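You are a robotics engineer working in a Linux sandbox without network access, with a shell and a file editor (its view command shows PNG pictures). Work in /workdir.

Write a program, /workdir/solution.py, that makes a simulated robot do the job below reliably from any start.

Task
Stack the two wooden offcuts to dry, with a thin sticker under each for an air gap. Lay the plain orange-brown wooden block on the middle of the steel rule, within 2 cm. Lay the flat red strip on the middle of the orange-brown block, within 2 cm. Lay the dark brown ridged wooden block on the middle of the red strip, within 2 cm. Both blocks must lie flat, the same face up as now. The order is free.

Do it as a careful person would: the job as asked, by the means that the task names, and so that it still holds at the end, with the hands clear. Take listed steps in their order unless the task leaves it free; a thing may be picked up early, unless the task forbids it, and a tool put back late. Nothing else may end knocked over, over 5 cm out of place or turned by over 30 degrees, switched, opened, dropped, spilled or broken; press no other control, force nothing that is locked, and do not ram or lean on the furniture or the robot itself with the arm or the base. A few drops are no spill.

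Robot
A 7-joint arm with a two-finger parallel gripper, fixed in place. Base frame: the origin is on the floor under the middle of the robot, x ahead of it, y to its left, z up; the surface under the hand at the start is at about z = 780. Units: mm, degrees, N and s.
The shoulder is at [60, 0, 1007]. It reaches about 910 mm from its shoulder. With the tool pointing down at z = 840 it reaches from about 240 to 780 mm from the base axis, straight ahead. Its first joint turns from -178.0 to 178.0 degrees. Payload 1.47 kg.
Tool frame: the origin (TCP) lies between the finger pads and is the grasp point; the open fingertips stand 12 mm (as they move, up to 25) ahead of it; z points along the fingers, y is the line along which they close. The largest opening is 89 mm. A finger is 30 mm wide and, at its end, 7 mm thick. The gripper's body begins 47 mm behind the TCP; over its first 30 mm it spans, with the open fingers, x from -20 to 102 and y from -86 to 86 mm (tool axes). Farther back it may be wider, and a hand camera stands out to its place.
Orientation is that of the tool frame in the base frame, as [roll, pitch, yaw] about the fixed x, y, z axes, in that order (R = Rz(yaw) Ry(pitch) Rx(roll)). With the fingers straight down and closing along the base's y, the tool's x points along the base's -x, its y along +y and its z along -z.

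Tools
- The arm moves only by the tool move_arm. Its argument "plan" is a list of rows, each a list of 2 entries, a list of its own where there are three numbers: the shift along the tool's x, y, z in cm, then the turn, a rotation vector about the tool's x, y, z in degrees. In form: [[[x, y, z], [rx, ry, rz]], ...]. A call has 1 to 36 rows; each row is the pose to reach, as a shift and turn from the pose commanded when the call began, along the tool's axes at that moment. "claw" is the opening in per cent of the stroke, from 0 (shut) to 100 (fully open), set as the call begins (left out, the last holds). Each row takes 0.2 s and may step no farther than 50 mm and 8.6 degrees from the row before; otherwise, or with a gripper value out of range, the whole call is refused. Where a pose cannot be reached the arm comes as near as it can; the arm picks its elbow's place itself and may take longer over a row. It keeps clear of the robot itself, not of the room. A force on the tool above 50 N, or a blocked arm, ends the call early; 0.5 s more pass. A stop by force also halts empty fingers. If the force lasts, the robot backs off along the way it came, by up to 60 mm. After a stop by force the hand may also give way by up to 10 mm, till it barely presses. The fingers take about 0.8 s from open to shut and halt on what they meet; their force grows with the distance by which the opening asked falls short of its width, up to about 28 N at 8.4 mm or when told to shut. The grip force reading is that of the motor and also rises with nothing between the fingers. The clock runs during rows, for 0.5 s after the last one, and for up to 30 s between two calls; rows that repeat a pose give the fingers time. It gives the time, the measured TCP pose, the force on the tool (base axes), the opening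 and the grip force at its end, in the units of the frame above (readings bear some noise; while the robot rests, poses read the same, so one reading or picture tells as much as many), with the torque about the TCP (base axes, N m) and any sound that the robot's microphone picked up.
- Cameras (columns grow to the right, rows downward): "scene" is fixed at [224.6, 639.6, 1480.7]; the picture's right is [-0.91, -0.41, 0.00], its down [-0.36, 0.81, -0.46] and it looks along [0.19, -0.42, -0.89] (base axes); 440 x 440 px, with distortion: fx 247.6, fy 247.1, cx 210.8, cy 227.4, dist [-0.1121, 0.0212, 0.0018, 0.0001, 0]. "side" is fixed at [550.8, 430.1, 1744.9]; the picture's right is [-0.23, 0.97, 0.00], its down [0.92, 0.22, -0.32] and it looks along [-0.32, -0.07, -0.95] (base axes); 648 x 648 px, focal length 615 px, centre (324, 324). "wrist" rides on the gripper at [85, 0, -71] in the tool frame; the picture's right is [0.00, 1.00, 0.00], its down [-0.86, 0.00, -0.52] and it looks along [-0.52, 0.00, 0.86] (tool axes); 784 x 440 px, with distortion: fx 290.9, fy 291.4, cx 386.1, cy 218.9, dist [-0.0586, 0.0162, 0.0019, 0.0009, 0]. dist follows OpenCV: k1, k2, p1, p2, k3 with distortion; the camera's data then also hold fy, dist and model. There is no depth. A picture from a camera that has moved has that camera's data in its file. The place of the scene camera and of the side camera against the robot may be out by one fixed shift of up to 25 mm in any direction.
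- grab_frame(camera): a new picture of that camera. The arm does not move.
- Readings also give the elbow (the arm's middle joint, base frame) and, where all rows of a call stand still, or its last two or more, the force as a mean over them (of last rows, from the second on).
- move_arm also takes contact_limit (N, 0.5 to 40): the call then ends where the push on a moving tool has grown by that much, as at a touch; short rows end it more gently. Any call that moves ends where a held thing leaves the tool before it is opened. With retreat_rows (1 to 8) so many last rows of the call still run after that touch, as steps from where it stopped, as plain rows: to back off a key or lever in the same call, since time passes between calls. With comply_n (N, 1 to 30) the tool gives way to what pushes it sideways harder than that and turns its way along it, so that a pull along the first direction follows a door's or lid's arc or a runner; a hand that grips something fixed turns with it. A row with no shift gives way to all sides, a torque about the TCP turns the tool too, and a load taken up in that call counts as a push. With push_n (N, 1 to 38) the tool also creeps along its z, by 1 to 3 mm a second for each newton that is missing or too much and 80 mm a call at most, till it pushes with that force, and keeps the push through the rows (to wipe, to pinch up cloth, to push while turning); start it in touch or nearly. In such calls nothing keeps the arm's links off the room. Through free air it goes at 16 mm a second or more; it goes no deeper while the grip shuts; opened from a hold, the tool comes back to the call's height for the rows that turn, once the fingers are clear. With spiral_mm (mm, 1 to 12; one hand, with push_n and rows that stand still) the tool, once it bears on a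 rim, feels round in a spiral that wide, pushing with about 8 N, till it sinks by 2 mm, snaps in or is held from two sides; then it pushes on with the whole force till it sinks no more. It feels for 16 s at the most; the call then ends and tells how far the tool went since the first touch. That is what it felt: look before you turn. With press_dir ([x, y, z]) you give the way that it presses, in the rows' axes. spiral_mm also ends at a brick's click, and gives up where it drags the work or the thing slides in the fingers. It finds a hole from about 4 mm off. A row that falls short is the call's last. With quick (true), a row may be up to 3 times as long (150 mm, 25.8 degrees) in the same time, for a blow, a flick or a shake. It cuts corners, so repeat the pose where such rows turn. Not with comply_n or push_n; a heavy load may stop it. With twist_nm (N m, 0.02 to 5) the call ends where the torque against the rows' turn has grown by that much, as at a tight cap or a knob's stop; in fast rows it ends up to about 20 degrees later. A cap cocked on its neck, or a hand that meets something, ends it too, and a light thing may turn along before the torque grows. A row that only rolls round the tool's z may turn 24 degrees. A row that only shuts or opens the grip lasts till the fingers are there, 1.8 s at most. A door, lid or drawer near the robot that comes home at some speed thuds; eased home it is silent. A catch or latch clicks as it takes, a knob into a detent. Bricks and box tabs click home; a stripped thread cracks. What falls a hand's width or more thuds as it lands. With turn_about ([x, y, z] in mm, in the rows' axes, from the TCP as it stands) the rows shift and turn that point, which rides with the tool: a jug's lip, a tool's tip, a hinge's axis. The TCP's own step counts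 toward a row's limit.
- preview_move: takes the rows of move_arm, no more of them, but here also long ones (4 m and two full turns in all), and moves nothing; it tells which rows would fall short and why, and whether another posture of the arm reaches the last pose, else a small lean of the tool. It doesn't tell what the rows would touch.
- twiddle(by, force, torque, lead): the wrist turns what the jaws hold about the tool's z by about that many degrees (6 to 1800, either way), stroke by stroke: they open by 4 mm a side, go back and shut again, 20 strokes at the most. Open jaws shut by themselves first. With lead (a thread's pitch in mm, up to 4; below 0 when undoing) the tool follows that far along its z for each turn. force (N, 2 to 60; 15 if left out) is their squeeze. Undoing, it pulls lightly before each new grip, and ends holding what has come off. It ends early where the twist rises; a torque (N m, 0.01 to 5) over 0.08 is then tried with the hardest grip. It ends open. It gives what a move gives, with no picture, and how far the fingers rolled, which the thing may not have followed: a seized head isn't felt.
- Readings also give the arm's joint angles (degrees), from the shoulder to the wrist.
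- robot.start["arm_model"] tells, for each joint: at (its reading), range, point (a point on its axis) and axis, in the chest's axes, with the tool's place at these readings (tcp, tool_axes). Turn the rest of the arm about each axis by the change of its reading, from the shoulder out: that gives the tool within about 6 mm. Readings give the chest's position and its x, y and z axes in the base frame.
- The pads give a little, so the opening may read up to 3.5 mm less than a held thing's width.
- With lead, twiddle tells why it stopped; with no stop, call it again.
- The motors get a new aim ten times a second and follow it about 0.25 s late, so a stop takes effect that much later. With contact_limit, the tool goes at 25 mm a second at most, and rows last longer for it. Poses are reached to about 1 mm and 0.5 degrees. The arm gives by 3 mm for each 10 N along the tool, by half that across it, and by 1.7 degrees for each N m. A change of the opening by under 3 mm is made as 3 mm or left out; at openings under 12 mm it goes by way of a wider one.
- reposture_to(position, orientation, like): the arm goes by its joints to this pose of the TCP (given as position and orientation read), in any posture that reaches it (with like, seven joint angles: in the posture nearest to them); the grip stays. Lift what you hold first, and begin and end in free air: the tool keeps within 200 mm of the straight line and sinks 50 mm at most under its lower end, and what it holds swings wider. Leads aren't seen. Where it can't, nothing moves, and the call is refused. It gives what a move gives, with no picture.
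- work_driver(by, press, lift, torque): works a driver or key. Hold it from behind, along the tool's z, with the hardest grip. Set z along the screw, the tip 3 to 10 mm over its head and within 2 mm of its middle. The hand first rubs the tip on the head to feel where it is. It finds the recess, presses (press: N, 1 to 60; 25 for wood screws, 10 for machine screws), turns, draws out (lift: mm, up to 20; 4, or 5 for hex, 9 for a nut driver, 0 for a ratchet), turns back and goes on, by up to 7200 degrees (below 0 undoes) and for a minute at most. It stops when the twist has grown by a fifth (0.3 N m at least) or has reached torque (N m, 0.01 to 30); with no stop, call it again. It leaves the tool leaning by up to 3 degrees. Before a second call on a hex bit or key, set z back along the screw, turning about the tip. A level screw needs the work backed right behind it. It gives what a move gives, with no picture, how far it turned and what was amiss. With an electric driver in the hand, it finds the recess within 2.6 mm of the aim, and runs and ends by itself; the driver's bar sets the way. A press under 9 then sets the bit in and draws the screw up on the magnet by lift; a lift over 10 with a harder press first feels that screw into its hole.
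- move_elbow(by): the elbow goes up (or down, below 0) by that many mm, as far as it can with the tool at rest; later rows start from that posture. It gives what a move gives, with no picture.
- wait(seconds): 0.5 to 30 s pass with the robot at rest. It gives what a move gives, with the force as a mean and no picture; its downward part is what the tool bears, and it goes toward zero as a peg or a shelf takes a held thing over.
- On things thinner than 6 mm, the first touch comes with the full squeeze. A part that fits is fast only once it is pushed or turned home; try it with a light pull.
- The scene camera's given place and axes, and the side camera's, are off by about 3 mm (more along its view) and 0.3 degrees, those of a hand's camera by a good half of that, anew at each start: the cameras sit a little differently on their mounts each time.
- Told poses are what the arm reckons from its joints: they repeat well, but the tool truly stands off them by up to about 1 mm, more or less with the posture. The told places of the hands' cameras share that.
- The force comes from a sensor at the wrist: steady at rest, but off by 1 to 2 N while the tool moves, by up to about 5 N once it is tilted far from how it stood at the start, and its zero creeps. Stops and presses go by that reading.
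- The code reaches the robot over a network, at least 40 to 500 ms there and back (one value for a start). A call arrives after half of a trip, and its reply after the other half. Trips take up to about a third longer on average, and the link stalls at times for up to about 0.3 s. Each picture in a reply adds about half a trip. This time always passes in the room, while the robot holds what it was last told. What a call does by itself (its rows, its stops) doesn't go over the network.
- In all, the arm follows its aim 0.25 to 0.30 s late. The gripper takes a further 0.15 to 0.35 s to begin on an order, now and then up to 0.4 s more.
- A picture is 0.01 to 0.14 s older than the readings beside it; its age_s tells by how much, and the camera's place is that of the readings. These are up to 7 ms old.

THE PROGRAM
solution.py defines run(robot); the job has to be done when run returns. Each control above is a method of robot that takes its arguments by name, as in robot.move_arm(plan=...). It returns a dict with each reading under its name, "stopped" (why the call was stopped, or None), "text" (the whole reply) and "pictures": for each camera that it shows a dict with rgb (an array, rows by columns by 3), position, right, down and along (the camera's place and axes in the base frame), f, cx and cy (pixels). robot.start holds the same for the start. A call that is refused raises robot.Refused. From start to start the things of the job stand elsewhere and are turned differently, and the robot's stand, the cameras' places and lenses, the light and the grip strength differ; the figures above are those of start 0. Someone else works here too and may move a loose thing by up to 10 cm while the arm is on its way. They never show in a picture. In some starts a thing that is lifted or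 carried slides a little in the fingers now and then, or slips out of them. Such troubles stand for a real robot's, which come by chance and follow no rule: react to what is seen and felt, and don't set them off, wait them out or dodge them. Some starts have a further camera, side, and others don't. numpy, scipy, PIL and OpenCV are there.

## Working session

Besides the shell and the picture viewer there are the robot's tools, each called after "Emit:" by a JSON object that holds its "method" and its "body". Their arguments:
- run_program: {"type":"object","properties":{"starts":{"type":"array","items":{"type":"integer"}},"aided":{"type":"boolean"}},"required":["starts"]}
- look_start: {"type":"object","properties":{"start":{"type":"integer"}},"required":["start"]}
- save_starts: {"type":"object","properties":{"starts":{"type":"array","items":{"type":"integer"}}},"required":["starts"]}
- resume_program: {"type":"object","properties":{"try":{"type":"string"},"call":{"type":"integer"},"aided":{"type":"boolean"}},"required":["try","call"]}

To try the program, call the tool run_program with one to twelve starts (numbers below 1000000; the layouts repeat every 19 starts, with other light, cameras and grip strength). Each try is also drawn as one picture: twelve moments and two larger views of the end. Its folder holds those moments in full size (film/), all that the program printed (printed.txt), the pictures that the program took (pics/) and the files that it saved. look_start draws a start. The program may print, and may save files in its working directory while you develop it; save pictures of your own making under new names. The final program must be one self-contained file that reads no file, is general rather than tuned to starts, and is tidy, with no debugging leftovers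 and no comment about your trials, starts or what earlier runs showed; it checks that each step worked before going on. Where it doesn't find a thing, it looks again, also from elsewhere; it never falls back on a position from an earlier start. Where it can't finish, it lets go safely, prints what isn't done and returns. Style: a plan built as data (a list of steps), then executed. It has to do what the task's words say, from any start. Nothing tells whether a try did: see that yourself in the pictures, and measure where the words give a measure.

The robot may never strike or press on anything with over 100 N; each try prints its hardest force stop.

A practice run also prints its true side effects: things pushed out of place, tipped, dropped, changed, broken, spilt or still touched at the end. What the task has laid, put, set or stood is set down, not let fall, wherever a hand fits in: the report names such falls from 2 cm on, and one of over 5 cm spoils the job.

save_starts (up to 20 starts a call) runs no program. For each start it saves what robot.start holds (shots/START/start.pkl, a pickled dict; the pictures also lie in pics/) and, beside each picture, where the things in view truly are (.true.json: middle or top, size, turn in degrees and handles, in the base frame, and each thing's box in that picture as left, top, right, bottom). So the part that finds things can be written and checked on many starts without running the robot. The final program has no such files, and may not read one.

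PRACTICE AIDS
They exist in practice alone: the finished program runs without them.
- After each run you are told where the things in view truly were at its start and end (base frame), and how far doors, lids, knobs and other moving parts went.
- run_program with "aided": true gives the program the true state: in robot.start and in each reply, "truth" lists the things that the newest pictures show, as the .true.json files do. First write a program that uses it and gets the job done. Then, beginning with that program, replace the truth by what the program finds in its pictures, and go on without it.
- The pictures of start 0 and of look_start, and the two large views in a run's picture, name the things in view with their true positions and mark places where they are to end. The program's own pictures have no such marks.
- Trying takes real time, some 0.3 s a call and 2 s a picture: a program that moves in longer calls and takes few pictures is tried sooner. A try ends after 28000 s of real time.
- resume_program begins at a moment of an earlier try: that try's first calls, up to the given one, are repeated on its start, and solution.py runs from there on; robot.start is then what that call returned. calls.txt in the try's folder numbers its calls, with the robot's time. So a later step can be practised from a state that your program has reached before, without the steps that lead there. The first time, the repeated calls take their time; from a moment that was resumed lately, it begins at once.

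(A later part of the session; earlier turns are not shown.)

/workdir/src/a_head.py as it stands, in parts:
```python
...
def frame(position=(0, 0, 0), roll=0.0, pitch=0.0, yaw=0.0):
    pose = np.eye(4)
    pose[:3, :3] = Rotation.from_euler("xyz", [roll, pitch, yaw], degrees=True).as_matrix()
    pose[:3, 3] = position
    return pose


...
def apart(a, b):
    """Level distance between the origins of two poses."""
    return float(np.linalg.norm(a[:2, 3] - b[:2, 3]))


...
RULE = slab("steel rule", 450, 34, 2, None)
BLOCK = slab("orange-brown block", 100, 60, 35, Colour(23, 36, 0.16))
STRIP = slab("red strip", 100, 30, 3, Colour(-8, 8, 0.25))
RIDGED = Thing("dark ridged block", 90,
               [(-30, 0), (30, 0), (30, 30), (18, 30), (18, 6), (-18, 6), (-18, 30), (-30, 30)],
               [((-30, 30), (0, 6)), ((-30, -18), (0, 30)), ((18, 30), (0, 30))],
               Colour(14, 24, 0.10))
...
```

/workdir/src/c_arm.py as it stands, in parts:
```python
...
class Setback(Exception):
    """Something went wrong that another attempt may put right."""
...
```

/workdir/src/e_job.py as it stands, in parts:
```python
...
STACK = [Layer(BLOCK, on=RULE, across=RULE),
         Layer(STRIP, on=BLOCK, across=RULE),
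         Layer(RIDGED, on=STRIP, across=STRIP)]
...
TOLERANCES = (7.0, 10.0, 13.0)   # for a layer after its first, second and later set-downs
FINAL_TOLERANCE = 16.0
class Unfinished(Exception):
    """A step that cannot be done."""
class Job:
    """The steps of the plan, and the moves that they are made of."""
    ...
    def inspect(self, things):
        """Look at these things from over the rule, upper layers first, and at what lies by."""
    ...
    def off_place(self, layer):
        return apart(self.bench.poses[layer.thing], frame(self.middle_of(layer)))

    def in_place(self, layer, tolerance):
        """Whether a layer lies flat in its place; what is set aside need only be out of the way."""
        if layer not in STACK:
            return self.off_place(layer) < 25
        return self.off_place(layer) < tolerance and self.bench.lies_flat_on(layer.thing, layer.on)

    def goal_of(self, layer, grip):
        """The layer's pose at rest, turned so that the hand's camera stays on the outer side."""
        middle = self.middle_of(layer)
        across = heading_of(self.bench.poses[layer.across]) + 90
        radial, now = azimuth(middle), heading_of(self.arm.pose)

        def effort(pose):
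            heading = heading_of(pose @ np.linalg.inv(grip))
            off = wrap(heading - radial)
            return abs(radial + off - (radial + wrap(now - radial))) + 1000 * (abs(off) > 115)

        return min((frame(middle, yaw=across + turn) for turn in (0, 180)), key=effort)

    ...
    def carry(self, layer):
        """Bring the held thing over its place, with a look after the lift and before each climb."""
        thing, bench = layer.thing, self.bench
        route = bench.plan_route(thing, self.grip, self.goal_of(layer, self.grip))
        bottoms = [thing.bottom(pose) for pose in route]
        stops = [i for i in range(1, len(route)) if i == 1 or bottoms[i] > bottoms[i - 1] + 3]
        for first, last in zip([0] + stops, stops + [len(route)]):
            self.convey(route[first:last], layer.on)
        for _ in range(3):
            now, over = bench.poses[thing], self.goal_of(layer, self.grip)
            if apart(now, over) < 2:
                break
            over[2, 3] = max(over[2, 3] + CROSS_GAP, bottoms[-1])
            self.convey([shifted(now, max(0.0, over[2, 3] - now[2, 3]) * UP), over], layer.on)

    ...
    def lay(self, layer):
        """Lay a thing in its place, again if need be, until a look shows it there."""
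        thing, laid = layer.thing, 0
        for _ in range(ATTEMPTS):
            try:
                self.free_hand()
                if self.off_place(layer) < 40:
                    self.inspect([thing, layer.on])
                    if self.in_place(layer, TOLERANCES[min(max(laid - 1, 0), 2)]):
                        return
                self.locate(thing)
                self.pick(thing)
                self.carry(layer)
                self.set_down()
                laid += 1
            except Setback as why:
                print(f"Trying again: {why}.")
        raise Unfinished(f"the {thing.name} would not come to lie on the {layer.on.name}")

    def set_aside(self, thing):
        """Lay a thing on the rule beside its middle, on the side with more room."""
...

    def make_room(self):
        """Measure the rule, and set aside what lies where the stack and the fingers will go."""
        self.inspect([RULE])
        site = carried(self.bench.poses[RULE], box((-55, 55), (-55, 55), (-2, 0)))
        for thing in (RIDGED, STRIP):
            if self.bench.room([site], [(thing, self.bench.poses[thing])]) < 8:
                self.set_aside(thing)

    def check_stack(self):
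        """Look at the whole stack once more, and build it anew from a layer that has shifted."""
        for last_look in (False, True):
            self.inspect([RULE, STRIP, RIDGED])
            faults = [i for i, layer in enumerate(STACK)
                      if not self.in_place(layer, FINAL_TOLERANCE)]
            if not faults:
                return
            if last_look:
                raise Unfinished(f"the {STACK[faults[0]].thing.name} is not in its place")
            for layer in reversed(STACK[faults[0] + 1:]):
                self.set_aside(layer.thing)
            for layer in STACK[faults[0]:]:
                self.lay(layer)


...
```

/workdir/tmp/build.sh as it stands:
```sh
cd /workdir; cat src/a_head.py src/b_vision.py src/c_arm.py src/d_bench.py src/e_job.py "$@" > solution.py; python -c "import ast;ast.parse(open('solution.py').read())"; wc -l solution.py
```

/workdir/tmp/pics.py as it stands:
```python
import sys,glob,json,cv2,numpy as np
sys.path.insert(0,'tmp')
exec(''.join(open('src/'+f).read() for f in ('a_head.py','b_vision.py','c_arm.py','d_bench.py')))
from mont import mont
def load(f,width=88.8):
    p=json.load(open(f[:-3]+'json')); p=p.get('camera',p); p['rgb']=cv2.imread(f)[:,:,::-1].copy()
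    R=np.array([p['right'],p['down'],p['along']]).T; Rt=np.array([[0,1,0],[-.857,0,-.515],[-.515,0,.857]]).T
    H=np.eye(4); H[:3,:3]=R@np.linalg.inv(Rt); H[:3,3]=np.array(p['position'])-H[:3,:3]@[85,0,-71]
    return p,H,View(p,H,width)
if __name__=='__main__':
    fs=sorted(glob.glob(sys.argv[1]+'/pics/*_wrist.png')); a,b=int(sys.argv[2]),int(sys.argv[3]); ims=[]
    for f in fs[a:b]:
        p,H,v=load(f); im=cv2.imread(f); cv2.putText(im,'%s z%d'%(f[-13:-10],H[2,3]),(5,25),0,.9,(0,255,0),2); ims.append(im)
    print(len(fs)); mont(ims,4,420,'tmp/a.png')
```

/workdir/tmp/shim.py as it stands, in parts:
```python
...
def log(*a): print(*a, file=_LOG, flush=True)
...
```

Emit:
{"method": "run_program", "body": {"starts": [1024,1025,1026,1027,1028,1029,1030,1031,1032,1033,1034,1035]}}

```text
start 1024: the program ran to its end; ended at 151 s after 80 calls; force stops 0; side effects: none; picture: runs/023_start1024/film.png
truly, at the start (base frame, mm): wooden block middle [-2.0, 719.0, 797.0], turned 45.0 degrees; steel rule middle [288.0, 519.0, 781.0], turned -49.0 degrees; insulation strip middle [530.0, 185.0, 781.0], turned 45.0 degrees; tag stand middle [513.0, 416.0, 795.0], turned 45.0 degrees; marker pen middle [266.0, 707.0, 785.0], turned 42.0 degrees
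truly, at the end (base frame, mm): wooden block middle [287.0, 518.0, 799.0], turned -50.0 degrees; steel rule middle [288.0, 519.0, 781.0], turned -49.0 degrees; insulation strip middle [288.0, 519.0, 818.0], turned 41.0 degrees; tag stand middle [287.0, 519.0, 834.0], turned 130.0 degrees; marker pen middle [266.0, 707.0, 785.0], turned 42.0 degrees; charger lead middle [501.0, 720.0, 785.0]; black cable cutting middle [659.0, 609.0, 788.0], turned 38.0 degrees; black cable cutting middle [666.0, 585.0, 788.0], turned 38.0 degrees; black cable cutting middle [673.0, 562.0, 788.0], turned 38.0 degrees; hand micrometer middle [81.0, 851.0, 788.0], turned 33.0 degrees; bent wire middle [621.0, 761.0, 795.0], turned 45.0 degrees; black cable cutting middle [680.0, 539.0, 788.0], turned 38.0 degrees
truly, parts that move: hand micrometer thimble turns from 0 (shut) to 360 (open) degrees: -0 at the start, -0 to -0 on the way, -0 at the end; register cupboard right door turns from 0 (shut) to 105 (open) degrees: 0 at the start, 0 to 0 on the way, 0 at the end; stationery cupboard left door turns from 0 (shut) to 105 (open) degrees: 0 at the start, 0 to 0 on the way, 0 at the end
Trying again: the orange-brown block was no longer where it had been.
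The stack is built.

start 1025: the program ran to its end; ended at 123 s after 72 calls; force stops 0; side effects: none; picture: runs/023_start1025/film.png
truly, at the start (base frame, mm): wooden block middle [64.0, 581.0, 797.0], turned 45.0 degrees; steel rule middle [261.0, 487.0, 781.0], turned 135.0 degrees; insulation strip middle [688.0, 190.0, 781.0], turned 45.0 degrees; tag stand middle [564.0, 338.0, 795.0], turned 45.0 degrees
truly, at the end (base frame, mm): wooden block middle [260.0, 489.0, 799.0], turned -44.0 degrees; steel rule middle [261.0, 487.0, 781.0], turned 135.0 degrees; insulation strip middle [259.0, 491.0, 818.0], turned 45.0 degrees; tag stand middle [259.0, 492.0, 834.0], turned -45.0 degrees; marker pen middle [301.0, 601.0, 785.0], turned 42.0 degrees; hand micrometer middle [116.0, 745.0, 788.0], turned 33.0 degrees; charger lead middle [536.0, 614.0, 785.0]; hand micrometer thimble middle [153.0, 795.0, 789.0], turned to -0.0 degrees (shut 0.0, open 360.0); bent wire middle [656.0, 655.0, 795.0], turned 45.0 degrees
truly, parts that move: hand micrometer thimble turns from 0 (shut) to 360 (open) degrees: -0 at the start, -0 to -0 on the way, -0 at the end; water bath thermostat dial turns from 0 (shut) to 180 (open) degrees: -0 at the start, -0 to -0 on the way, -0 at the end; register cupboard left door turns from 0 (shut) to 105 (open) degrees: 0 at the start, 0 to 0 on the way, 0 at the end; register cupboard right door turns from 0 (shut) to 105 (open) degrees: 0 at the start, 0 to 0 on the way, 0 at the end; stationery cupboard left door turns from 0 (shut) to 105 (open) degrees: 0 at the start, 0 to 0 on the way, 0 at the end
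The stack is built.

start 1026: the program ran to its end; ended at 131 s after 73 calls; force stops 0; side effects: none; picture: runs/023_start1026/film.png
truly, at the start (base frame, mm): wooden block middle [91.0, 605.0, 797.0], turned 45.0 degrees; steel rule middle [323.0, 413.0, 781.0], turned -49.0 degrees; insulation strip middle [636.0, 247.0, 781.0], turned 45.0 degrees; tag stand middle [558.0, 281.0, 795.0], turned 45.0 degrees; marker pen middle [301.0, 601.0, 785.0], turned 42.0 degrees; hand micrometer middle [116.0, 745.0, 788.0], turned 33.0 degrees
truly, at the end (base frame, mm): wooden block middle [322.0, 414.0, 799.0], turned -49.0 degrees; steel rule middle [323.0, 413.0, 781.0], turned -49.0 degrees; insulation strip middle [321.0, 415.0, 818.0], turned 41.0 degrees; tag stand middle [317.0, 414.0, 834.0], turned 131.0 degrees; marker pen middle [301.0, 601.0, 785.0], turned 42.0 degrees; charger lead middle [536.0, 614.0, 785.0]; black cable cutting middle [694.0, 503.0, 788.0], turned 38.0 degrees; hand micrometer middle [116.0, 745.0, 788.0], turned 33.0 degrees; black cable cutting middle [701.0, 479.0, 788.0], turned 38.0 degrees; black cable cutting middle [708.0, 456.0, 788.0], turned 38.0 degrees; bent wire middle [656.0, 655.0, 795.0], turned 45.0 degrees; black cable cutting middle [716.0, 433.0, 788.0], turned 38.0 degrees
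truly, parts that move: hand micrometer thimble turns from 0 (shut) to 360 (open) degrees: -0 at the start, -0 to -0 on the way, -0 at the end
The stack is built.

start 1027: the program ran to its end; ended at 126 s after 72 calls; force stops 0; side effects: none; picture: runs/023_start1027/film.png
truly, at the start (base frame, mm): wooden block middle [-1.0, 625.0, 797.0], turned 45.0 degrees; steel rule middle [217.0, 448.0, 781.0], turned -49.0 degrees; insulation strip middle [602.0, 115.0, 781.0], turned 45.0 degrees; tag stand middle [420.0, 267.0, 795.0], turned 45.0 degrees
truly, at the end (base frame, mm): wooden block middle [215.0, 449.0, 799.0], turned -49.0 degrees; steel rule middle [217.0, 448.0, 781.0], turned -49.0 degrees; insulation strip middle [215.0, 449.0, 818.0], turned 40.0 degrees; tag stand middle [212.0, 450.0, 834.0], turned 131.0 degrees; marker pen middle [195.0, 637.0, 785.0], turned 42.0 degrees; charger lead middle [430.0, 649.0, 785.0]; black cable cutting middle [588.0, 538.0, 788.0], turned 38.0 degrees; black cable cutting middle [595.0, 515.0, 788.0], turned 38.0 degrees; black cable cutting middle [602.0, 491.0, 788.0], turned 38.0 degrees; hand micrometer middle [10.0, 780.0, 788.0], turned 33.0 degrees; bent wire middle [550.0, 690.0, 795.0], turned 45.0 degrees; black cable cutting middle [609.0, 469.0, 788.0], turned 38.0 degrees
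truly, parts that move: hand micrometer thimble turns from 0 (shut) to 360 (open) degrees: -0 at the start, -0 to -0 on the way, -0 at the end
The stack is built.

start 1028: the program ran to its end; ended at 125 s after 74 calls; force stops 0; side effects: none; picture: runs/023_start1028/film.png
truly, at the start (base frame, mm): wooden block middle [20.0, 697.0, 797.0], turned 45.0 degrees; steel rule middle [252.0, 484.0, 781.0], turned -49.0 degrees; insulation strip middle [618.0, 290.0, 781.0], turned 45.0 degrees; tag stand middle [481.0, 392.0, 795.0], turned 45.0 degrees; marker pen middle [231.0, 672.0, 785.0], turned 42.0 degrees
truly, at the end (base frame, mm): wooden block middle [252.0, 485.0, 799.0], turned -50.0 degrees; steel rule middle [252.0, 484.0, 781.0], turned -49.0 degrees; insulation strip middle [253.0, 487.0, 818.0], turned 40.0 degrees; tag stand middle [249.0, 487.0, 834.0], turned 131.0 degrees; marker pen middle [231.0, 672.0, 785.0], turned 42.0 degrees; charger lead middle [465.0, 685.0, 785.0]; black cable cutting middle [623.0, 574.0, 788.0], turned 38.0 degrees; black cable cutting middle [630.0, 550.0, 788.0], turned 38.0 degrees; black cable cutting middle [637.0, 527.0, 788.0], turned 38.0 degrees; hand micrometer middle [45.0, 815.0, 788.0], turned 33.0 degrees; bent wire middle [585.0, 725.0, 795.0], turned 45.0 degrees; black cable cutting middle [645.0, 504.0, 788.0], turned 38.0 degrees
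truly, parts that move: hand micrometer thimble turns from 0 (shut) to 360 (open) degrees: -0 at the start, -0 to -0 on the way, -0 at the end; water bath thermostat dial turns from 0 (shut) to 180 (open) degrees: -0 at the start, -0 to -0 on the way, -0 at the end; water bath power switch turns from 0 (shut) to 50 (open) degrees: -0 at the start, -0 to -0 on the way, -0 at the end; stationery cupboard left door turns from 0 (shut) to 105 (open) degrees: 0 at the start, 0 to 0 on the way, 0 at the end
The stack is built.

start 1029: the program ran to its end; ended at 116 s after 68 calls; force stops 0; side effects: none; picture: runs/023_start1029/film.png
truly, at the start (base frame, mm): wooden block middle [323.0, 506.0, 797.0], turned 45.0 degrees; steel rule middle [346.0, 308.0, 781.0], turned 145.0 degrees; insulation strip middle [681.0, 307.0, 781.0], turned 45.0 degrees; tag stand middle [399.0, 423.0, 795.0], turned 45.0 degrees; marker pen middle [301.0, 601.0, 785.0], turned 42.0 degrees; charger lead middle [536.0, 614.0, 785.0]
truly, at the end (base frame, mm): wooden block middle [347.0, 308.0, 799.0], turned -35.0 degrees; steel rule middle [346.0, 308.0, 781.0], turned 145.0 degrees; insulation strip middle [346.0, 306.0, 818.0], turned 55.0 degrees; tag stand middle [348.0, 307.0, 834.0], turned -36.0 degrees; marker pen middle [301.0, 601.0, 785.0], turned 42.0 degrees; charger lead middle [536.0, 614.0, 785.0]; black cable cutting middle [716.0, 433.0, 788.0], turned 38.0 degrees; black cable cutting middle [708.0, 456.0, 788.0], turned 38.0 degrees; black cable cutting middle [701.0, 479.0, 788.0], turned 38.0 degrees; black cable cutting middle [694.0, 503.0, 788.0], turned 38.0 degrees
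truly, parts that move: hand micrometer thimble turns from 0 (shut) to 360 (open) degrees: -0 at the start, -0 to -0 on the way, -0 at the end
The stack is built.

start 1030: the program ran to its end; ended at 171 s after 100 calls; force stops 0; side effects: none; picture: runs/023_start1030/film.png
truly, at the start (base frame, mm): wooden block middle [93.0, 564.0, 797.0], turned 45.0 degrees; steel rule middle [448.0, 288.0, 781.0], turned -49.0 degrees; insulation strip middle [662.0, 335.0, 781.0], turned 45.0 degrees; tag stand middle [532.0, 336.0, 795.0], turned 45.0 degrees; marker pen middle [266.0, 637.0, 785.0], turned 42.0 degrees
truly, at the end (base frame, mm): wooden block middle [451.0, 288.0, 799.0], turned -49.0 degrees; steel rule middle [448.0, 288.0, 781.0], turned -49.0 degrees; insulation strip middle [453.0, 289.0, 818.0], turned 41.0 degrees; tag stand middle [456.0, 287.0, 834.0], turned 130.0 degrees; black cable cutting middle [680.0, 469.0, 788.0], turned 38.0 degrees; black cable cutting middle [673.0, 491.0, 788.0], turned 38.0 degrees; black cable cutting middle [666.0, 515.0, 788.0], turned 38.0 degrees; black cable cutting middle [659.0, 538.0, 788.0], turned 38.0 degrees; charger lead middle [501.0, 649.0, 785.0]; marker pen middle [266.0, 637.0, 785.0], turned 42.0 degrees
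truly, parts that move: stationery cupboard left door turns from 0 (shut) to 105 (open) degrees: 0 at the start, 0 to 0 on the way, 0 at the end; register cupboard right door turns from 0 (shut) to 105 (open) degrees: 0 at the start, 0 to 0 on the way, 0 at the end; hand micrometer thimble turns from 0 (shut) to 360 (open) degrees: -0 at the start, -0 to -0 on the way, -0 at the end
Trying again: the dark ridged block was no longer where it had been.
The stack is built.

start 1031: the program ran to its end; ended at 132 s after 81 calls; force stops 0; side effects: none; picture: runs/023_start1031/film.png
truly, at the start (base frame, mm): wooden block middle [265.0, 538.0, 797.0], turned 45.0 degrees; steel rule middle [352.0, 352.0, 781.0], turned -47.0 degrees; insulation strip middle [580.0, 212.0, 781.0], turned 45.0 degrees; tag stand middle [486.0, 339.0, 795.0], turned 45.0 degrees; marker pen middle [301.0, 672.0, 785.0], turned 42.0 degrees; hand micrometer middle [116.0, 815.0, 788.0], turned 33.0 degrees
truly, at the end (base frame, mm): wooden block middle [352.0, 354.0, 799.0], turned -47.0 degrees; steel rule middle [352.0, 352.0, 781.0], turned -47.0 degrees; insulation strip middle [352.0, 354.0, 818.0], turned 43.0 degrees; tag stand middle [349.0, 356.0, 834.0], turned 133.0 degrees; marker pen middle [301.0, 672.0, 785.0], turned 42.0 degrees; charger lead middle [536.0, 685.0, 785.0]; black cable cutting middle [715.0, 504.0, 788.0], turned 38.0 degrees; black cable cutting middle [708.0, 527.0, 788.0], turned 38.0 degrees; black cable cutting middle [701.0, 550.0, 788.0], turned 38.0 degrees; black cable cutting middle [694.0, 574.0, 788.0], turned 38.0 degrees
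truly, parts that move: hand micrometer thimble turns from 0 (shut) to 360 (open) degrees: -0 at the start, -0 to -0 on the way, -0 at the end; register cupboard key turns from 0 (shut) to 90 (open) degrees: -0 at the start, -0 to -0 on the way, -0 at the end; register cupboard right door turns from 0 (shut) to 105 (open) degrees: 0 at the start, 0 to 0 on the way, 0 at the end; stationery cupboard left door turns from 0 (shut) to 105 (open) degrees: 0 at the start, 0 to 0 on the way, 0 at the end
Trying again: the red strip was no longer where it had been.
The stack is built.

start 1032: the program ran to its end; ended at 814 s after 454 calls; force stops 0; side effects: none; picture: runs/023_start1032/film.png
truly, at the start (base frame, mm): wooden block middle [406.0, 451.0, 797.0], turned 0.0 degrees; steel rule middle [471.0, 114.0, 781.0], turned -94.0 degrees; insulation strip middle [450.0, -443.0, 781.0], turned 0.0 degrees; tag stand middle [597.0, -149.0, 795.0], turned 0.0 degrees
truly, at the end (base frame, mm): wooden block middle [478.0, 101.0, 799.0], turned -89.0 degrees; steel rule middle [471.0, 114.0, 781.0], turned -94.0 degrees; insulation strip middle [461.0, 159.0, 783.0], turned 0.0 degrees; tag stand middle [460.0, 167.0, 815.0], turned 90.0 degrees; marker pen middle [588.0, 262.0, 785.0], turned -3.0 degrees; charger lead middle [763.0, 105.0, 785.0]; hand micrometer middle [558.0, 495.0, 788.0], turned -12.0 degrees; hand micrometer thimble middle [620.0, 504.0, 789.0], turned to -0.0 degrees (shut 0.0, open 360.0); bent wire middle [877.0, 49.0, 795.0], turned 0.0 degrees; black cable cutting middle [796.0, -85.0, 788.0], turned -7.0 degrees; black cable cutting middle [785.0, -107.0, 788.0], turned -7.0 degrees; black cable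 cutting middle [773.0, -128.0, 788.0], turned -7.0 degrees; black cable cutting middle [762.0, -149.0, 788.0], turned -7.0 degrees
truly, parts that move: hand micrometer thimble turns from 0 (shut) to 360 (open) degrees: -0 at the start, -0 to -0 on the way, -0 at the end; water bath thermostat dial turns from 0 (shut) to 180 (open) degrees: -0 at the start, -0 to -0 on the way, -0 at the end; register cupboard left door turns from 0 (shut) to 105 (open) degrees: 0 at the start, 0 to 0 on the way, 0 at the end; register cupboard right door turns from 0 (shut) to 105 (open) degrees: 0 at the start, 0 to 0 on the way, 0 at the end; stationery cupboard right door turns from 0 (shut) to 105 (open) degrees: 0 at the start, 0 to 0 on the way, 0 at the end
Trying again: a move was stopped in row 3: the held thing left the tool.
Trying again: a move was stopped in row 3: the held thing left the tool.
Stopped: the dark ridged block would not come to lie on the red strip. Not done: lay the dark ridged block on the red strip; check the stack.

start 1033: the program ran to its end; ended at 164 s after 92 calls; force stops 0; side effects: none; picture: runs/023_start1033/film.png
truly, at the start (base frame, mm): wooden block middle [33.0, 597.0, 797.0], turned 45.0 degrees; steel rule middle [252.0, 484.0, 781.0], turned -49.0 degrees; insulation strip middle [638.0, 423.0, 781.0], turned 45.0 degrees; tag stand middle [510.0, 363.0, 795.0], turned 45.0 degrees; marker pen middle [231.0, 672.0, 785.0], turned 42.0 degrees
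truly, at the end (base frame, mm): wooden block middle [254.0, 484.0, 799.0], turned -49.0 degrees; steel rule middle [252.0, 484.0, 781.0], turned -49.0 degrees; insulation strip middle [255.0, 486.0, 818.0], turned 41.0 degrees; tag stand middle [253.0, 488.0, 834.0], turned 131.0 degrees; marker pen middle [231.0, 672.0, 785.0], turned 42.0 degrees; charger lead middle [465.0, 685.0, 785.0]; black cable cutting middle [623.0, 574.0, 788.0], turned 38.0 degrees; black cable cutting middle [630.0, 550.0, 788.0], turned 38.0 degrees; black cable cutting middle [637.0, 527.0, 788.0], turned 38.0 degrees; hand micrometer middle [45.0, 815.0, 788.0], turned 33.0 degrees; bent wire middle [585.0, 725.0, 795.0], turned 45.0 degrees; black cable cutting middle [645.0, 504.0, 788.0], turned 38.0 degrees
truly, parts that move: hand micrometer thimble turns from 0 (shut) to 360 (open) degrees: -0 at the start, -0 to -0 on the way, -0 at the end; register cupboard right door turns from 0 (shut) to 105 (open) degrees: 0 at the start, 0 to 0 on the way, 0 at the end; stationery cupboard left door turns from 0 (shut) to 105 (open) degrees: 0 at the start, 0 to 0 on the way, 0 at the end
Trying again: the orange-brown block was no longer where it had been.
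Trying again: a move was stopped in row 3: the held thing left the tool.
The stack is built.

start 1034: the program ran to its end; ended at 164 s after 93 calls; force stops 0; side effects: none; picture: runs/023_start1034/film.png
truly, at the start (base frame, mm): wooden block middle [122.0, 627.0, 797.0], turned 45.0 degrees; steel rule middle [278.0, 356.0, 781.0], turned 134.0 degrees; insulation strip middle [620.0, 12.0, 781.0], turned 45.0 degrees; tag stand middle [529.0, 312.0, 795.0], turned 45.0 degrees
truly, at the end (base frame, mm): wooden block middle [280.0, 356.0, 799.0], turned -46.0 degrees; steel rule middle [278.0, 356.0, 781.0], turned 134.0 degrees; insulation strip middle [280.0, 356.0, 818.0], turned 44.0 degrees; tag stand middle [282.0, 357.0, 834.0], turned 134.0 degrees; marker pen middle [231.0, 601.0, 785.0], turned 42.0 degrees; charger lead middle [465.0, 614.0, 785.0]; black cable cutting middle [637.0, 456.0, 788.0], turned 38.0 degrees; black cable cutting middle [630.0, 479.0, 788.0], turned 38.0 degrees; black cable cutting middle [645.0, 433.0, 788.0], turned 38.0 degrees; black cable cutting middle [623.0, 503.0, 788.0], turned 38.0 degrees; bent wire middle [585.0, 655.0, 795.0], turned 45.0 degrees
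truly, parts that move: hand micrometer thimble turns from 0 (shut) to 360 (open) degrees: -0 at the start, -0 to -0 on the way, -0 at the end; register cupboard right door turns from 0 (shut) to 105 (open) degrees: 0 at the start, 0 to 0 on the way, 0 at the end
Trying again: the red strip was no longer where it had been.
Trying again: a move was stopped in row 5: the held thing left the tool.
The stack is built.

start 1035: the program ran to its end; ended at 140 s after 75 calls; force stops 0; side effects: none; picture: runs/023_start1035/film.png
truly, at the start (base frame, mm): wooden block middle [76.0, 542.0, 797.0], turned 45.0 degrees; steel rule middle [333.0, 263.0, 781.0], turned 148.0 degrees; insulation strip middle [547.0, 68.0, 781.0], turned 45.0 degrees; tag stand middle [527.0, 320.0, 795.0], turned 45.0 degrees; marker pen middle [231.0, 601.0, 785.0], turned 42.0 degrees
truly, at the end (base frame, mm): wooden block middle [336.0, 263.0, 799.0], turned -32.0 degrees; steel rule middle [333.0, 263.0, 781.0], turned 148.0 degrees; insulation strip middle [338.0, 262.0, 818.0], turned 58.0 degrees; tag stand middle [339.0, 263.0, 834.0], turned -32.0 degrees; black cable cutting middle [645.0, 433.0, 788.0], turned 38.0 degrees; marker pen middle [231.0, 601.0, 785.0], turned 42.0 degrees; black cable cutting middle [637.0, 456.0, 788.0], turned 38.0 degrees; black cable cutting middle [630.0, 479.0, 788.0], turned 38.0 degrees; black cable cutting middle [623.0, 503.0, 788.0], turned 38.0 degrees; charger lead middle [465.0, 614.0, 785.0]
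truly, parts that move: hand micrometer thimble turns from 0 (shut) to 360 (open) degrees: -0 at the start, -0 to -0 on the way, -0 at the end; stationery cupboard left door turns from 0 (shut) to 105 (open) degrees: 0 at the start, 0 to 0 on the way, 0 at the end
The stack is built.
```

```bash
cd /workdir && cp -r src src_bak_023 && cp solution.py tmp/solution_023.py; python tmp/pics.py runs/023_start1032 17 41
```

```text
144
```

View /workdir/tmp/a.png

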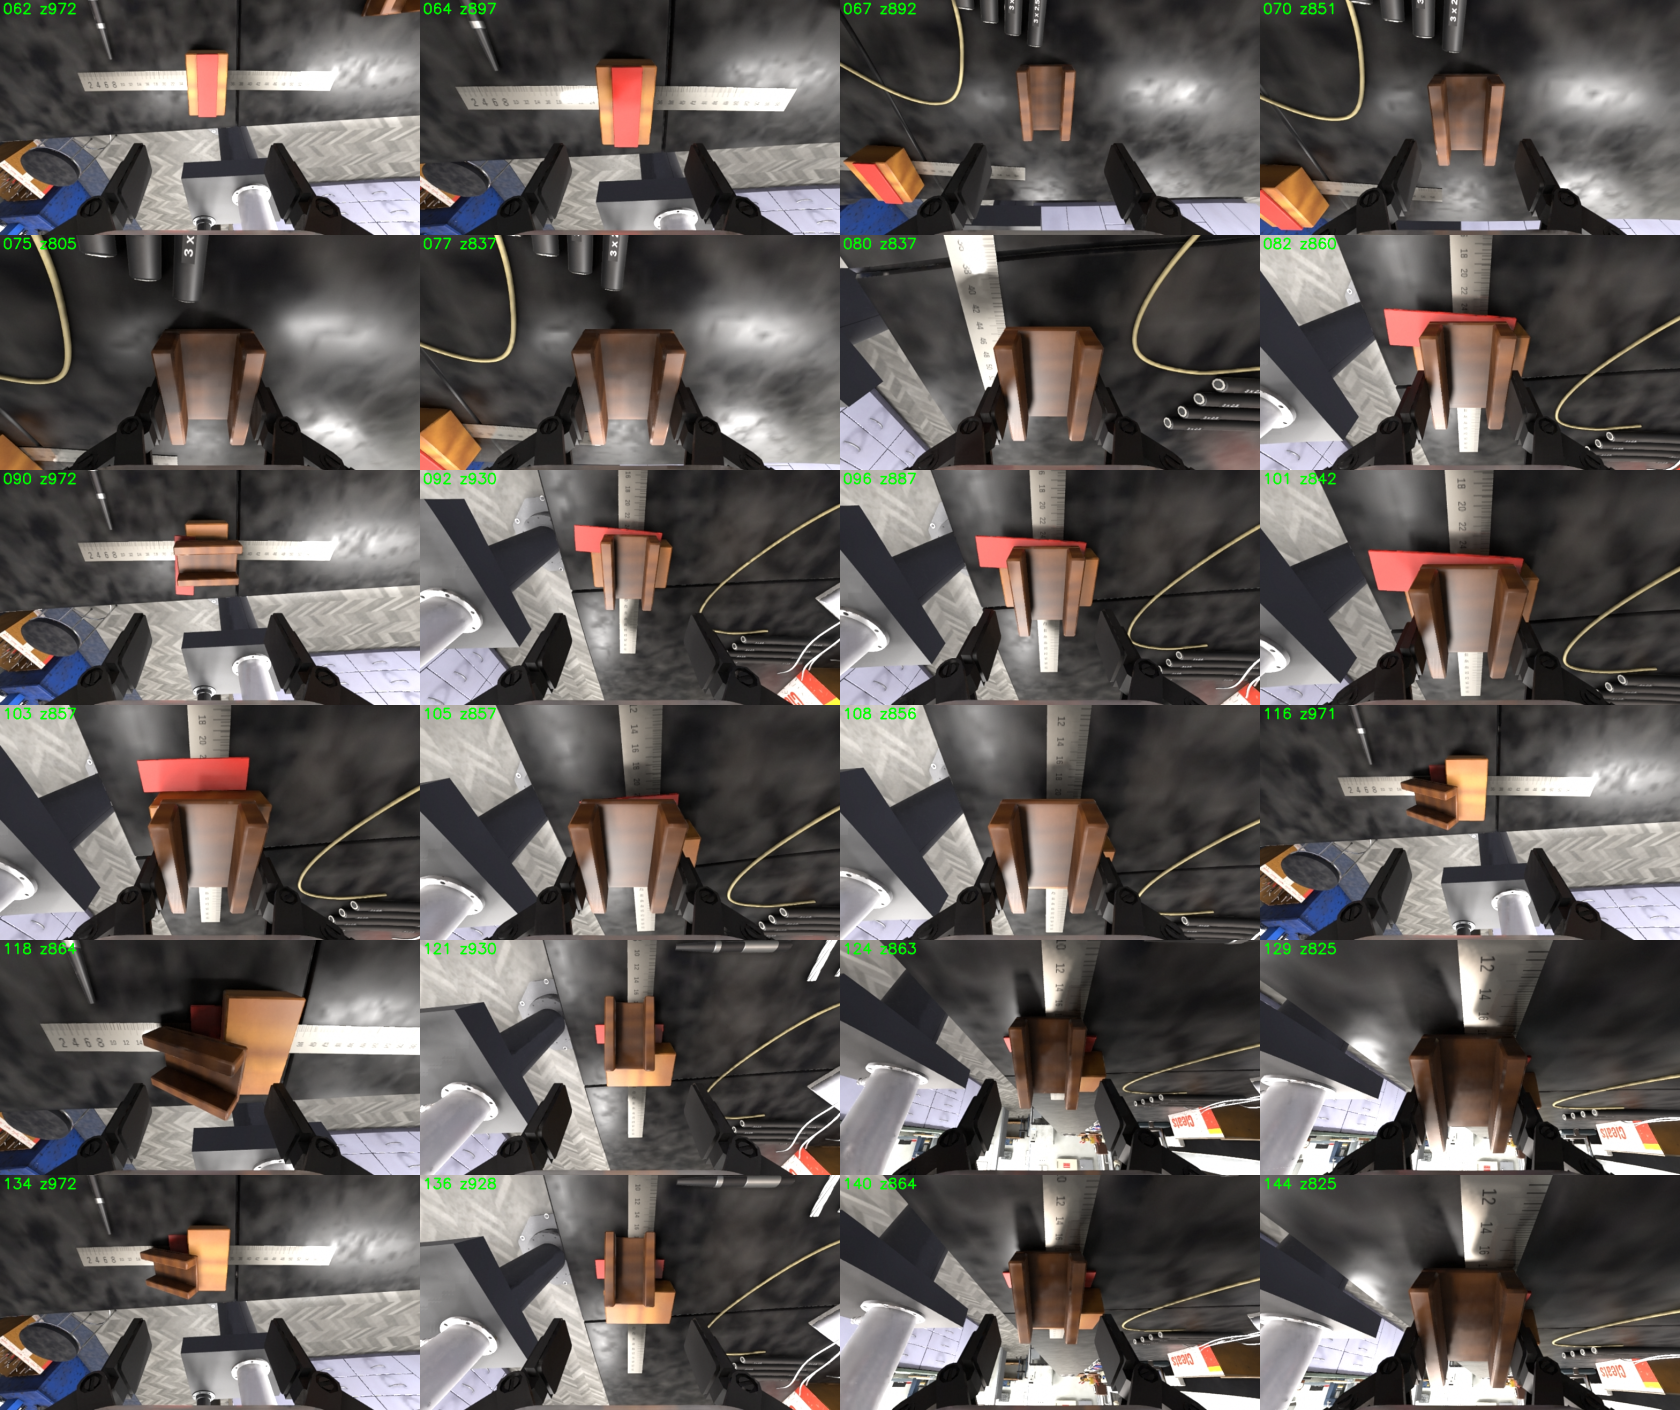

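```bash
cd /workdir && python - <<'E'
def sub(f,a,b):
    s=open(f).read(); assert s.count(a)==1,(f,a,s.count(a)); open(f,'w').write(s.replace(a,b))
J='src/e_job.py'
sub(J,'''    def goal_of(self, layer, grip):''','''    def faulty(self, layers):
        """These layers from the lowest that is out of its place on; none if all lie well."""
        return list(itertools.dropwhile(lambda low: self.in_place(low, FINAL_TOLERANCE), layers))

    def faulty_under(self, layer):
        return self.faulty(STACK[:STACK.index(layer)]) if layer in STACK else []

    def goal_of(self, layer, grip):''')
sub(J,'''        for _ in range(3):
            now, over = bench.poses[thing], self.goal_of(layer, self.grip)
''','''        for _ in range(3):
            if self.faulty_under(layer):
                raise Setback(f"what the {thing.name} is to lie on has shifted")
            now, over = bench.poses[thing], self.goal_of(layer, self.grip)
''')
sub(J,'''                if self.off_place(layer) < 40:
                    self.inspect([thing, layer.on])
                    if self.in_place(layer, TOLERANCES[min(max(laid - 1, 0), 2)]):
                        return
''','''                if self.off_place(layer) < 40 or self.faulty_under(layer):
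                    self.inspect([thing, layer.on])
                    if self.faulty_under(layer):
                        self.rebuild(self.faulty_under(layer))
                    elif self.in_place(layer, TOLERANCES[min(max(laid - 1, 0), 2)]):
                        return
''')
sub(J,'''    def make_room(self):''','''    def rebuild(self, layers):
        """Lay these layers anew, after setting aside the later ones that are in the way."""
        poses, lowest = self.bench.poses, layers[0].thing
        print(f"Building anew from the {lowest.name}.")
        for thing, *_ in reversed(STACK[STACK.index(layers[0]) + 1:]):
            if min(apart(poses[thing], poses[other]) for other in (RULE, lowest)) < 110:
                self.set_aside(thing)
        for layer in layers:
            self.lay(layer)

    def make_room(self):''')
sub(J,'''            faults = [i for i, layer in enumerate(STACK)
                      if not self.in_place(layer, FINAL_TOLERANCE)]
            if not faults:
                return
            if last_look:
                raise Unfinished(f"the {STACK[faults[0]].thing.name} is not in its place")
            for layer in reversed(STACK[faults[0] + 1:]):
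                self.set_aside(layer.thing)
            for layer in STACK[faults[0]:]:
                self.lay(layer)
''','''            layers = self.faulty(STACK)
            if not layers:
                return
            if last_look:
                raise Unfinished(f"the {layers[0].thing.name} is not in its place")
            self.rebuild(layers)
''')
E
sed -n 50,92p runs/023_start1032/calls.txt | tr '\n' ';'; cat > tmp/t_res.py <<'E'

def test(robot):
    job = Job(robot)
    p = job.bench.poses
    p[RULE] = frame((471, 114, 780), yaw=-94); p[BLOCK] = frame((471, 115, 782), yaw=-4)
    p[STRIP] = frame((471, 115, 817), yaw=-4); p[RIDGED] = frame((468, 120, 820), yaw=86)
    try:
        job.lay(STACK[2]); job.check_stack(); log('RECOVERED'); print('recovered')
    except (Unfinished, Setback) as e: log('FAILED', e); print('failed', e)
E
sh tmp/build.sh tmp/shim.py tmp/t_res.py; ls runs/023_start1032/pics/*wrist.png | sed -n 18,34p | tr '\n' ' ' | sed 's#runs/023_start1032/pics/##g'; grep -n grab runs/023_start1032/calls.txt | sed -n 17,33p | tr '\n' ';'
```

```text
50 98.0 s move_arm;51 98.2 s grab_frame;52 101.5 s move_arm;53 101.7 s grab_frame;54 103.3 s move_arm;55 104.8 s move_arm;56 105.0 s grab_frame;57 106.5 s move_arm;58 110.8 s move_arm;59 112.8 s move_arm;60 113.0 s grab_frame;61 115.0 s move_arm;62 115.2 s grab_frame;63 119.8 s move_arm;64 120.0 s grab_frame;65 122.7 s move_arm;66 122.9 s grab_frame;67 126.1 s move_arm;68 127.4 s move_arm;69 128.7 s move_arm;70 130.2 s move_arm;71 134.1 s move_arm;72 134.3 s grab_frame;73 139.2 s move_arm;74 139.4 s grab_frame;75 142.5 s move_arm;76 144.1 s move_arm;77 144.2 s grab_frame;78 148.4 s move_arm;79 152.8 s move_arm;80 154.8 s move_arm;81 155.0 s grab_frame;82 156.6 s move_arm;83 156.8 s grab_frame;84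 159.3 s move_arm;85 159.5 s grab_frame;86 161.7 s move_arm;87 161.9 s grab_frame;88 164.6 s move_arm;89 165.7 s move_arm;90 167.1 s move_arm;91 168.2 s move_arm;92 169.5 s move_arm;1232 solution.py
062_wrist.png 064_wrist.png 067_wrist.png 070_wrist.png 075_wrist.png 077_wrist.png 080_wrist.png 082_wrist.png 090_wrist.png 092_wrist.png 096_wrist.png 101_wrist.png 103_wrist.png 105_wrist.png 108_wrist.png 116_wrist.png 118_wrist.png 49:49 95.5 s grab_frame;51:51 98.2 s grab_frame;53:53 101.7 s grab_frame;56:56 105.0 s grab_frame;60:60 113.0 s grab_frame;62:62 115.2 s grab_frame;64:64 120.0 s grab_frame;66:66 122.9 s grab_frame;72:72 134.3 s grab_frame;74:74 139.4 s grab_frame;77:77 144.2 s grab_frame;81:81 155.0 s grab_frame;83:83 156.8 s grab_frame;85:85 159.5 s grab_frame;87:87 161.9 s grab_frame;94:94 173.6 s grab_frame;96:96 178.7 s grab_frame;
```

Emit:
{"method": "resume_program", "body": {"try": "023_start1032", "call": 70, "aided": true}}

```text
start 1032: the program ran to its end; ended at 266 s after 74 calls; force stops 0; side effects: none; picture: runs/024_start1032/film.png
truly, at the start (base frame, mm): wooden block middle [406.0, 451.0, 797.0], turned 0.0 degrees; steel rule middle [471.0, 114.0, 781.0], turned -94.0 degrees; insulation strip middle [450.0, -443.0, 781.0], turned 0.0 degrees; tag stand middle [597.0, -149.0, 795.0], turned 0.0 degrees
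truly, at the end (base frame, mm): wooden block middle [471.0, 114.0, 799.0], turned -94.0 degrees; steel rule middle [471.0, 114.0, 781.0], turned -94.0 degrees; insulation strip middle [474.0, 116.0, 818.0], turned -4.0 degrees; tag stand middle [474.0, 110.0, 834.0], turned 86.0 degrees; marker pen middle [588.0, 262.0, 785.0], turned -3.0 degrees; charger lead middle [763.0, 105.0, 785.0]; black cable cutting middle [796.0, -85.0, 788.0], turned -7.0 degrees; black cable cutting middle [785.0, -107.0, 788.0], turned -7.0 degrees; black cable cutting middle [773.0, -128.0, 788.0], turned -7.0 degrees; hand micrometer middle [558.0, 495.0, 788.0], turned -12.0 degrees; bent wire middle [877.0, 49.0, 795.0], turned 0.0 degrees; black cable cutting middle [762.0, -149.0, 788.0], turned -7.0 degrees
truly, parts that move: hand micrometer thimble turns from 0 (shut) to 360 (open) degrees: -0 at the start, -0 to -0 on the way, -0 at the end; water bath thermostat dial turns from 0 (shut) to 180 (open) degrees: -0 at the start, -0 to -0 on the way, -0 at the end; register cupboard key turns from 0 (shut) to 90 (open) degrees: -0 at the start, -0 to -0 on the way, -0 at the end; register cupboard right door turns from 0 (shut) to 105 (open) degrees: 0 at the start, 0 to 0 on the way, 0 at the end; stationery cupboard right door turns from 0 (shut) to 105 (open) degrees: 0 at the start, 0 to 0 on the way, 0 at the end; stationery cupboard left door turns from 0 (shut) to 105 (open) degrees: 0 at the start, 0 to 0 on the way, 0 at the end
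Building anew from the red strip.
Trying again: there was no room for the fingers beside the red strip.
recovered
```

Emit:
{"method": "resume_program", "body": {"try": "023_start1032", "call": 92, "aided": true}}

```text
start 1032: the program ran to its end; ended at 404 s after 137 calls; force stops 0; side effects: none; picture: runs/025_start1032/film.png
truly, at the start (base frame, mm): wooden block middle [406.0, 451.0, 797.0], turned 0.0 degrees; steel rule middle [471.0, 114.0, 781.0], turned -94.0 degrees; insulation strip middle [450.0, -443.0, 781.0], turned 0.0 degrees; tag stand middle [597.0, -149.0, 795.0], turned 0.0 degrees
truly, at the end (base frame, mm): wooden block middle [470.0, 113.0, 799.0], turned -95.0 degrees; steel rule middle [471.0, 114.0, 781.0], turned -94.0 degrees; insulation strip middle [459.0, 160.0, 783.0], turned -4.0 degrees; tag stand middle [460.0, 177.0, 816.0], turned 85.0 degrees
truly, parts that move: hand micrometer thimble turns from 0 (shut) to 360 (open) degrees: -0 at the start, -0 to -0 on the way, -0 at the end; register cupboard right door turns from 0 (shut) to 105 (open) degrees: 0 at the start, 0 to 0 on the way, 0 at the end; gauge case lid turns from 0 (shut) to 100 (open) degrees: -0 at the start, -0 to -0 on the way, -0 at the end
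Trying again: could not see the red strip.
Trying again: could not see the red strip.
failed could not find the red strip
```

```bash
cd /workdir; grep -v "snap\|repo" runs/025_start1032/log.txt | cut -c1-150 | head -40; sed -n '/    def sees_well/,/    def middle_of/p;/    def lay(self/,/^# ----/p' src/e_job.py
```

```text
lay dark ridged block
      truth wooden block [470.0, 113.0, 799.0] -95.0 0
      truth steel rule [471.0, 114.0, 781.0] -94.0 0
      truth insulation strip [459.0, 160.0, 783.0] -4.0 0
      truth tag stand [460.0, 177.0, 816.0] 85.0 28
    169.9 move 2 {} [458.4, 157.6, 895.5] [-180, 0, 86] w 88.3 Fz -0.3  
inspect dark ridged block red strip
    173.8 move 16 {} [470.6, 114.6, 972.0] [-180, 0, -4] w 88.3 Fz -0.3  
   see dark ridged block [456.9, 169.9, 798.6] h85.6 t28.7 sup 0.96 sh 1.00 True (2.8s)
   see red strip NONE (0.1s)
locate red strip
    178.9 move 5 {} [471.2, 114.8, 900.0] [180, 0, -4] w 88.3 Fz -0.1  
   see red strip NONE (0.1s)
    182.0 move 8 {} [515.8, 111.9, 1079.8] [180, 0, -4] w 88.3 Fz 0.0  
   see red strip NONE (0.1s)
    185.5 move 11 {} [480.0, 126.9, 959.5] [180, 0, 51] w 88.3 Fz 0.1  
   see red strip NONE (0.1s)
    190.6 move 19 {} [479.2, 101.5, 960.1] [-180, 0, -59] w 88.3 Fz 0.1  
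   see red strip NONE (0.1s)
survey red strip
    244.3 move 24 {} [639.1, -42.8, 947.4] [180, -44, 14] w 88.3 Fz -0.2  
    247.2 move 11 {} [877.0, -240.2, 839.0] [-180, -45, -17] w 88.3 Fz -0.7  
   see red strip NONE (0.1s)
    249.8 move 7 {} [819.5, -243.8, 995.9] [180, -35, -18] w 88.3 Fz -0.7  
   see red strip NONE (0.1s)
    252.2 move 6 {} [860.0, -229.9, 890.3] [180, -40, -15] w 88.3 Fz -0.8  
   see red strip NONE (0.1s)
    254.2 move 4 {} [851.9, -246.5, 897.9] [-180, -35, -18] w 88.3 Fz -0.8  
   see red strip NONE (0.1s)
!! locate Setback('could not see the red strip')
!! inspect Setback('could not see the red strip')
inspect dark ridged block red strip
    258.9 move 17 {} [470.4, 113.9, 970.4] [-180, 0, -4] w 88.3 Fz -0.2  
   see dark ridged block [456.5, 169.9, 798.3] h85.5 t28.7 sup 0.94 sh 1.00 True (0.1s)
   see red strip NONE (0.1s)
locate red strip
    263.9 move 18 {} [878.4, -239.9, 840.2] [180, -45, -16] w 88.3 Fz -0.8  
   see red strip NONE (0.1s)
    266.5 move 7 {} [819.6, -244.0, 996.2] [180, -35, -18] w 88.3 Fz -0.7  
   see red strip NONE (0.1s)
    def sees_well(self, view, thing, radius=150.0):
        """Whether a view shows all of a thing that is not under another."""
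        found = self.bench.see(view, thing, radius=radius)
        return bool(found and (found.whole or self.bench.lying_on(thing)))

    def locate(self, thing):
        """Find a thing from close by; if it is not there, from higher up, aslant, and all over."""
        for sweep in (False, True):
            if sweep and self.bench.lying_on(thing):
                break
            if sweep:
                self.survey([thing])
            for farther, turn in ((0, 0), (180, 0), (60, 55), (60, -55)):
                if self.sees_well(self.look_over(thing, farther, turn), thing, 150 + farther):
                    if farther > 100:
                        self.bench.see(self.look_over(thing), thing)
                    return
        raise Setback("could not see the " + thing.name)

    def inspect(self, things):
        """Look at these things from over the rule, upper layers first, and at what lies by."""
        view = self.look_over(RULE)
        for thing in reversed(THINGS):
            if thing not in things:
                self.bench.see(view, thing, radius=0)
            elif not self.sees_well(view, thing):
                self.locate(thing)

    def middle_of(self, layer):
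    def lay(self, layer):
        """Lay a thing in its place, again if need be, until a look shows it there."""
        thing, laid = layer.thing, 0
        for _ in range(ATTEMPTS):
            try:
                self.free_hand()
                if self.off_place(layer) < 40 or self.faulty_under(layer):
                    self.inspect([thing, layer.on])
                    if self.faulty_under(layer):
                        self.rebuild(self.faulty_under(layer))
                    elif self.in_place(layer, TOLERANCES[min(max(laid - 1, 0), 2)]):
                        return
                self.locate(thing)
                self.pick(thing)
                self.carry(layer)
                self.set_down()
                laid += 1
            except Setback as why:
                print(f"Trying again: {why}.")
        raise Unfinished(f"the {thing.name} would not come to lie on the {layer.on.name}")

    def set_aside(self, thing):
        """Lay a thing on the rule beside its middle, on the side with more room."""
        def worth(layer):
            spot = frame(self.middle_of(layer), yaw=heading_of(self.bench.poses[RULE]) + 90)
            others = [pair for pair in self.bench.others(thing) if pair[0] is not RULE]
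            room = self.bench.room([carried(shifted(spot, -3 * UP), thing.corners)], others)
            return min(room, 35) + apart(spot, self.bench.poses[STRIP]) / 100

        self.lay(max((Layer(thing, RULE, RULE, along) for along in (-130, 130)), key=worth))

    def rebuild(self, layers):
        """Lay these layers anew, after setting aside the later ones that are in the way."""
        poses, lowest = self.bench.poses, layers[0].thing
        print(f"Building anew from the {lowest.name}.")
        for thing, *_ in reversed(STACK[STACK.index(layers[0]) + 1:]):
            if min(apart(poses[thing], poses[other]) for other in (RULE, lowest)) < 110:
                self.set_aside(thing)
        for layer in layers:
            self.lay(layer)

    def make_room(self):
        """Measure the rule, and set aside what lies where the stack and the fingers will go."""
        self.inspect([RULE])
        site = carried(self.bench.poses[RULE], box((-55, 55), (-55, 55), (-2, 0)))
        for thing in (RIDGED, STRIP):
            if self.bench.room([site], [(thing, self.bench.poses[thing])]) < 8:
                self.set_aside(thing)

    def check_stack(self):
        """Look at the whole stack once more, and build it anew from a layer that has shifted."""
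        for last_look in (False, True):
            self.inspect([RULE, STRIP, RIDGED])
            layers = self.faulty(STACK)
            if not layers:
                return
            if last_look:
                raise Unfinished(f"the {layers[0].thing.name} is not in its place")
            self.rebuild(layers)


# ---------------------------------------------------------------- the plan
```

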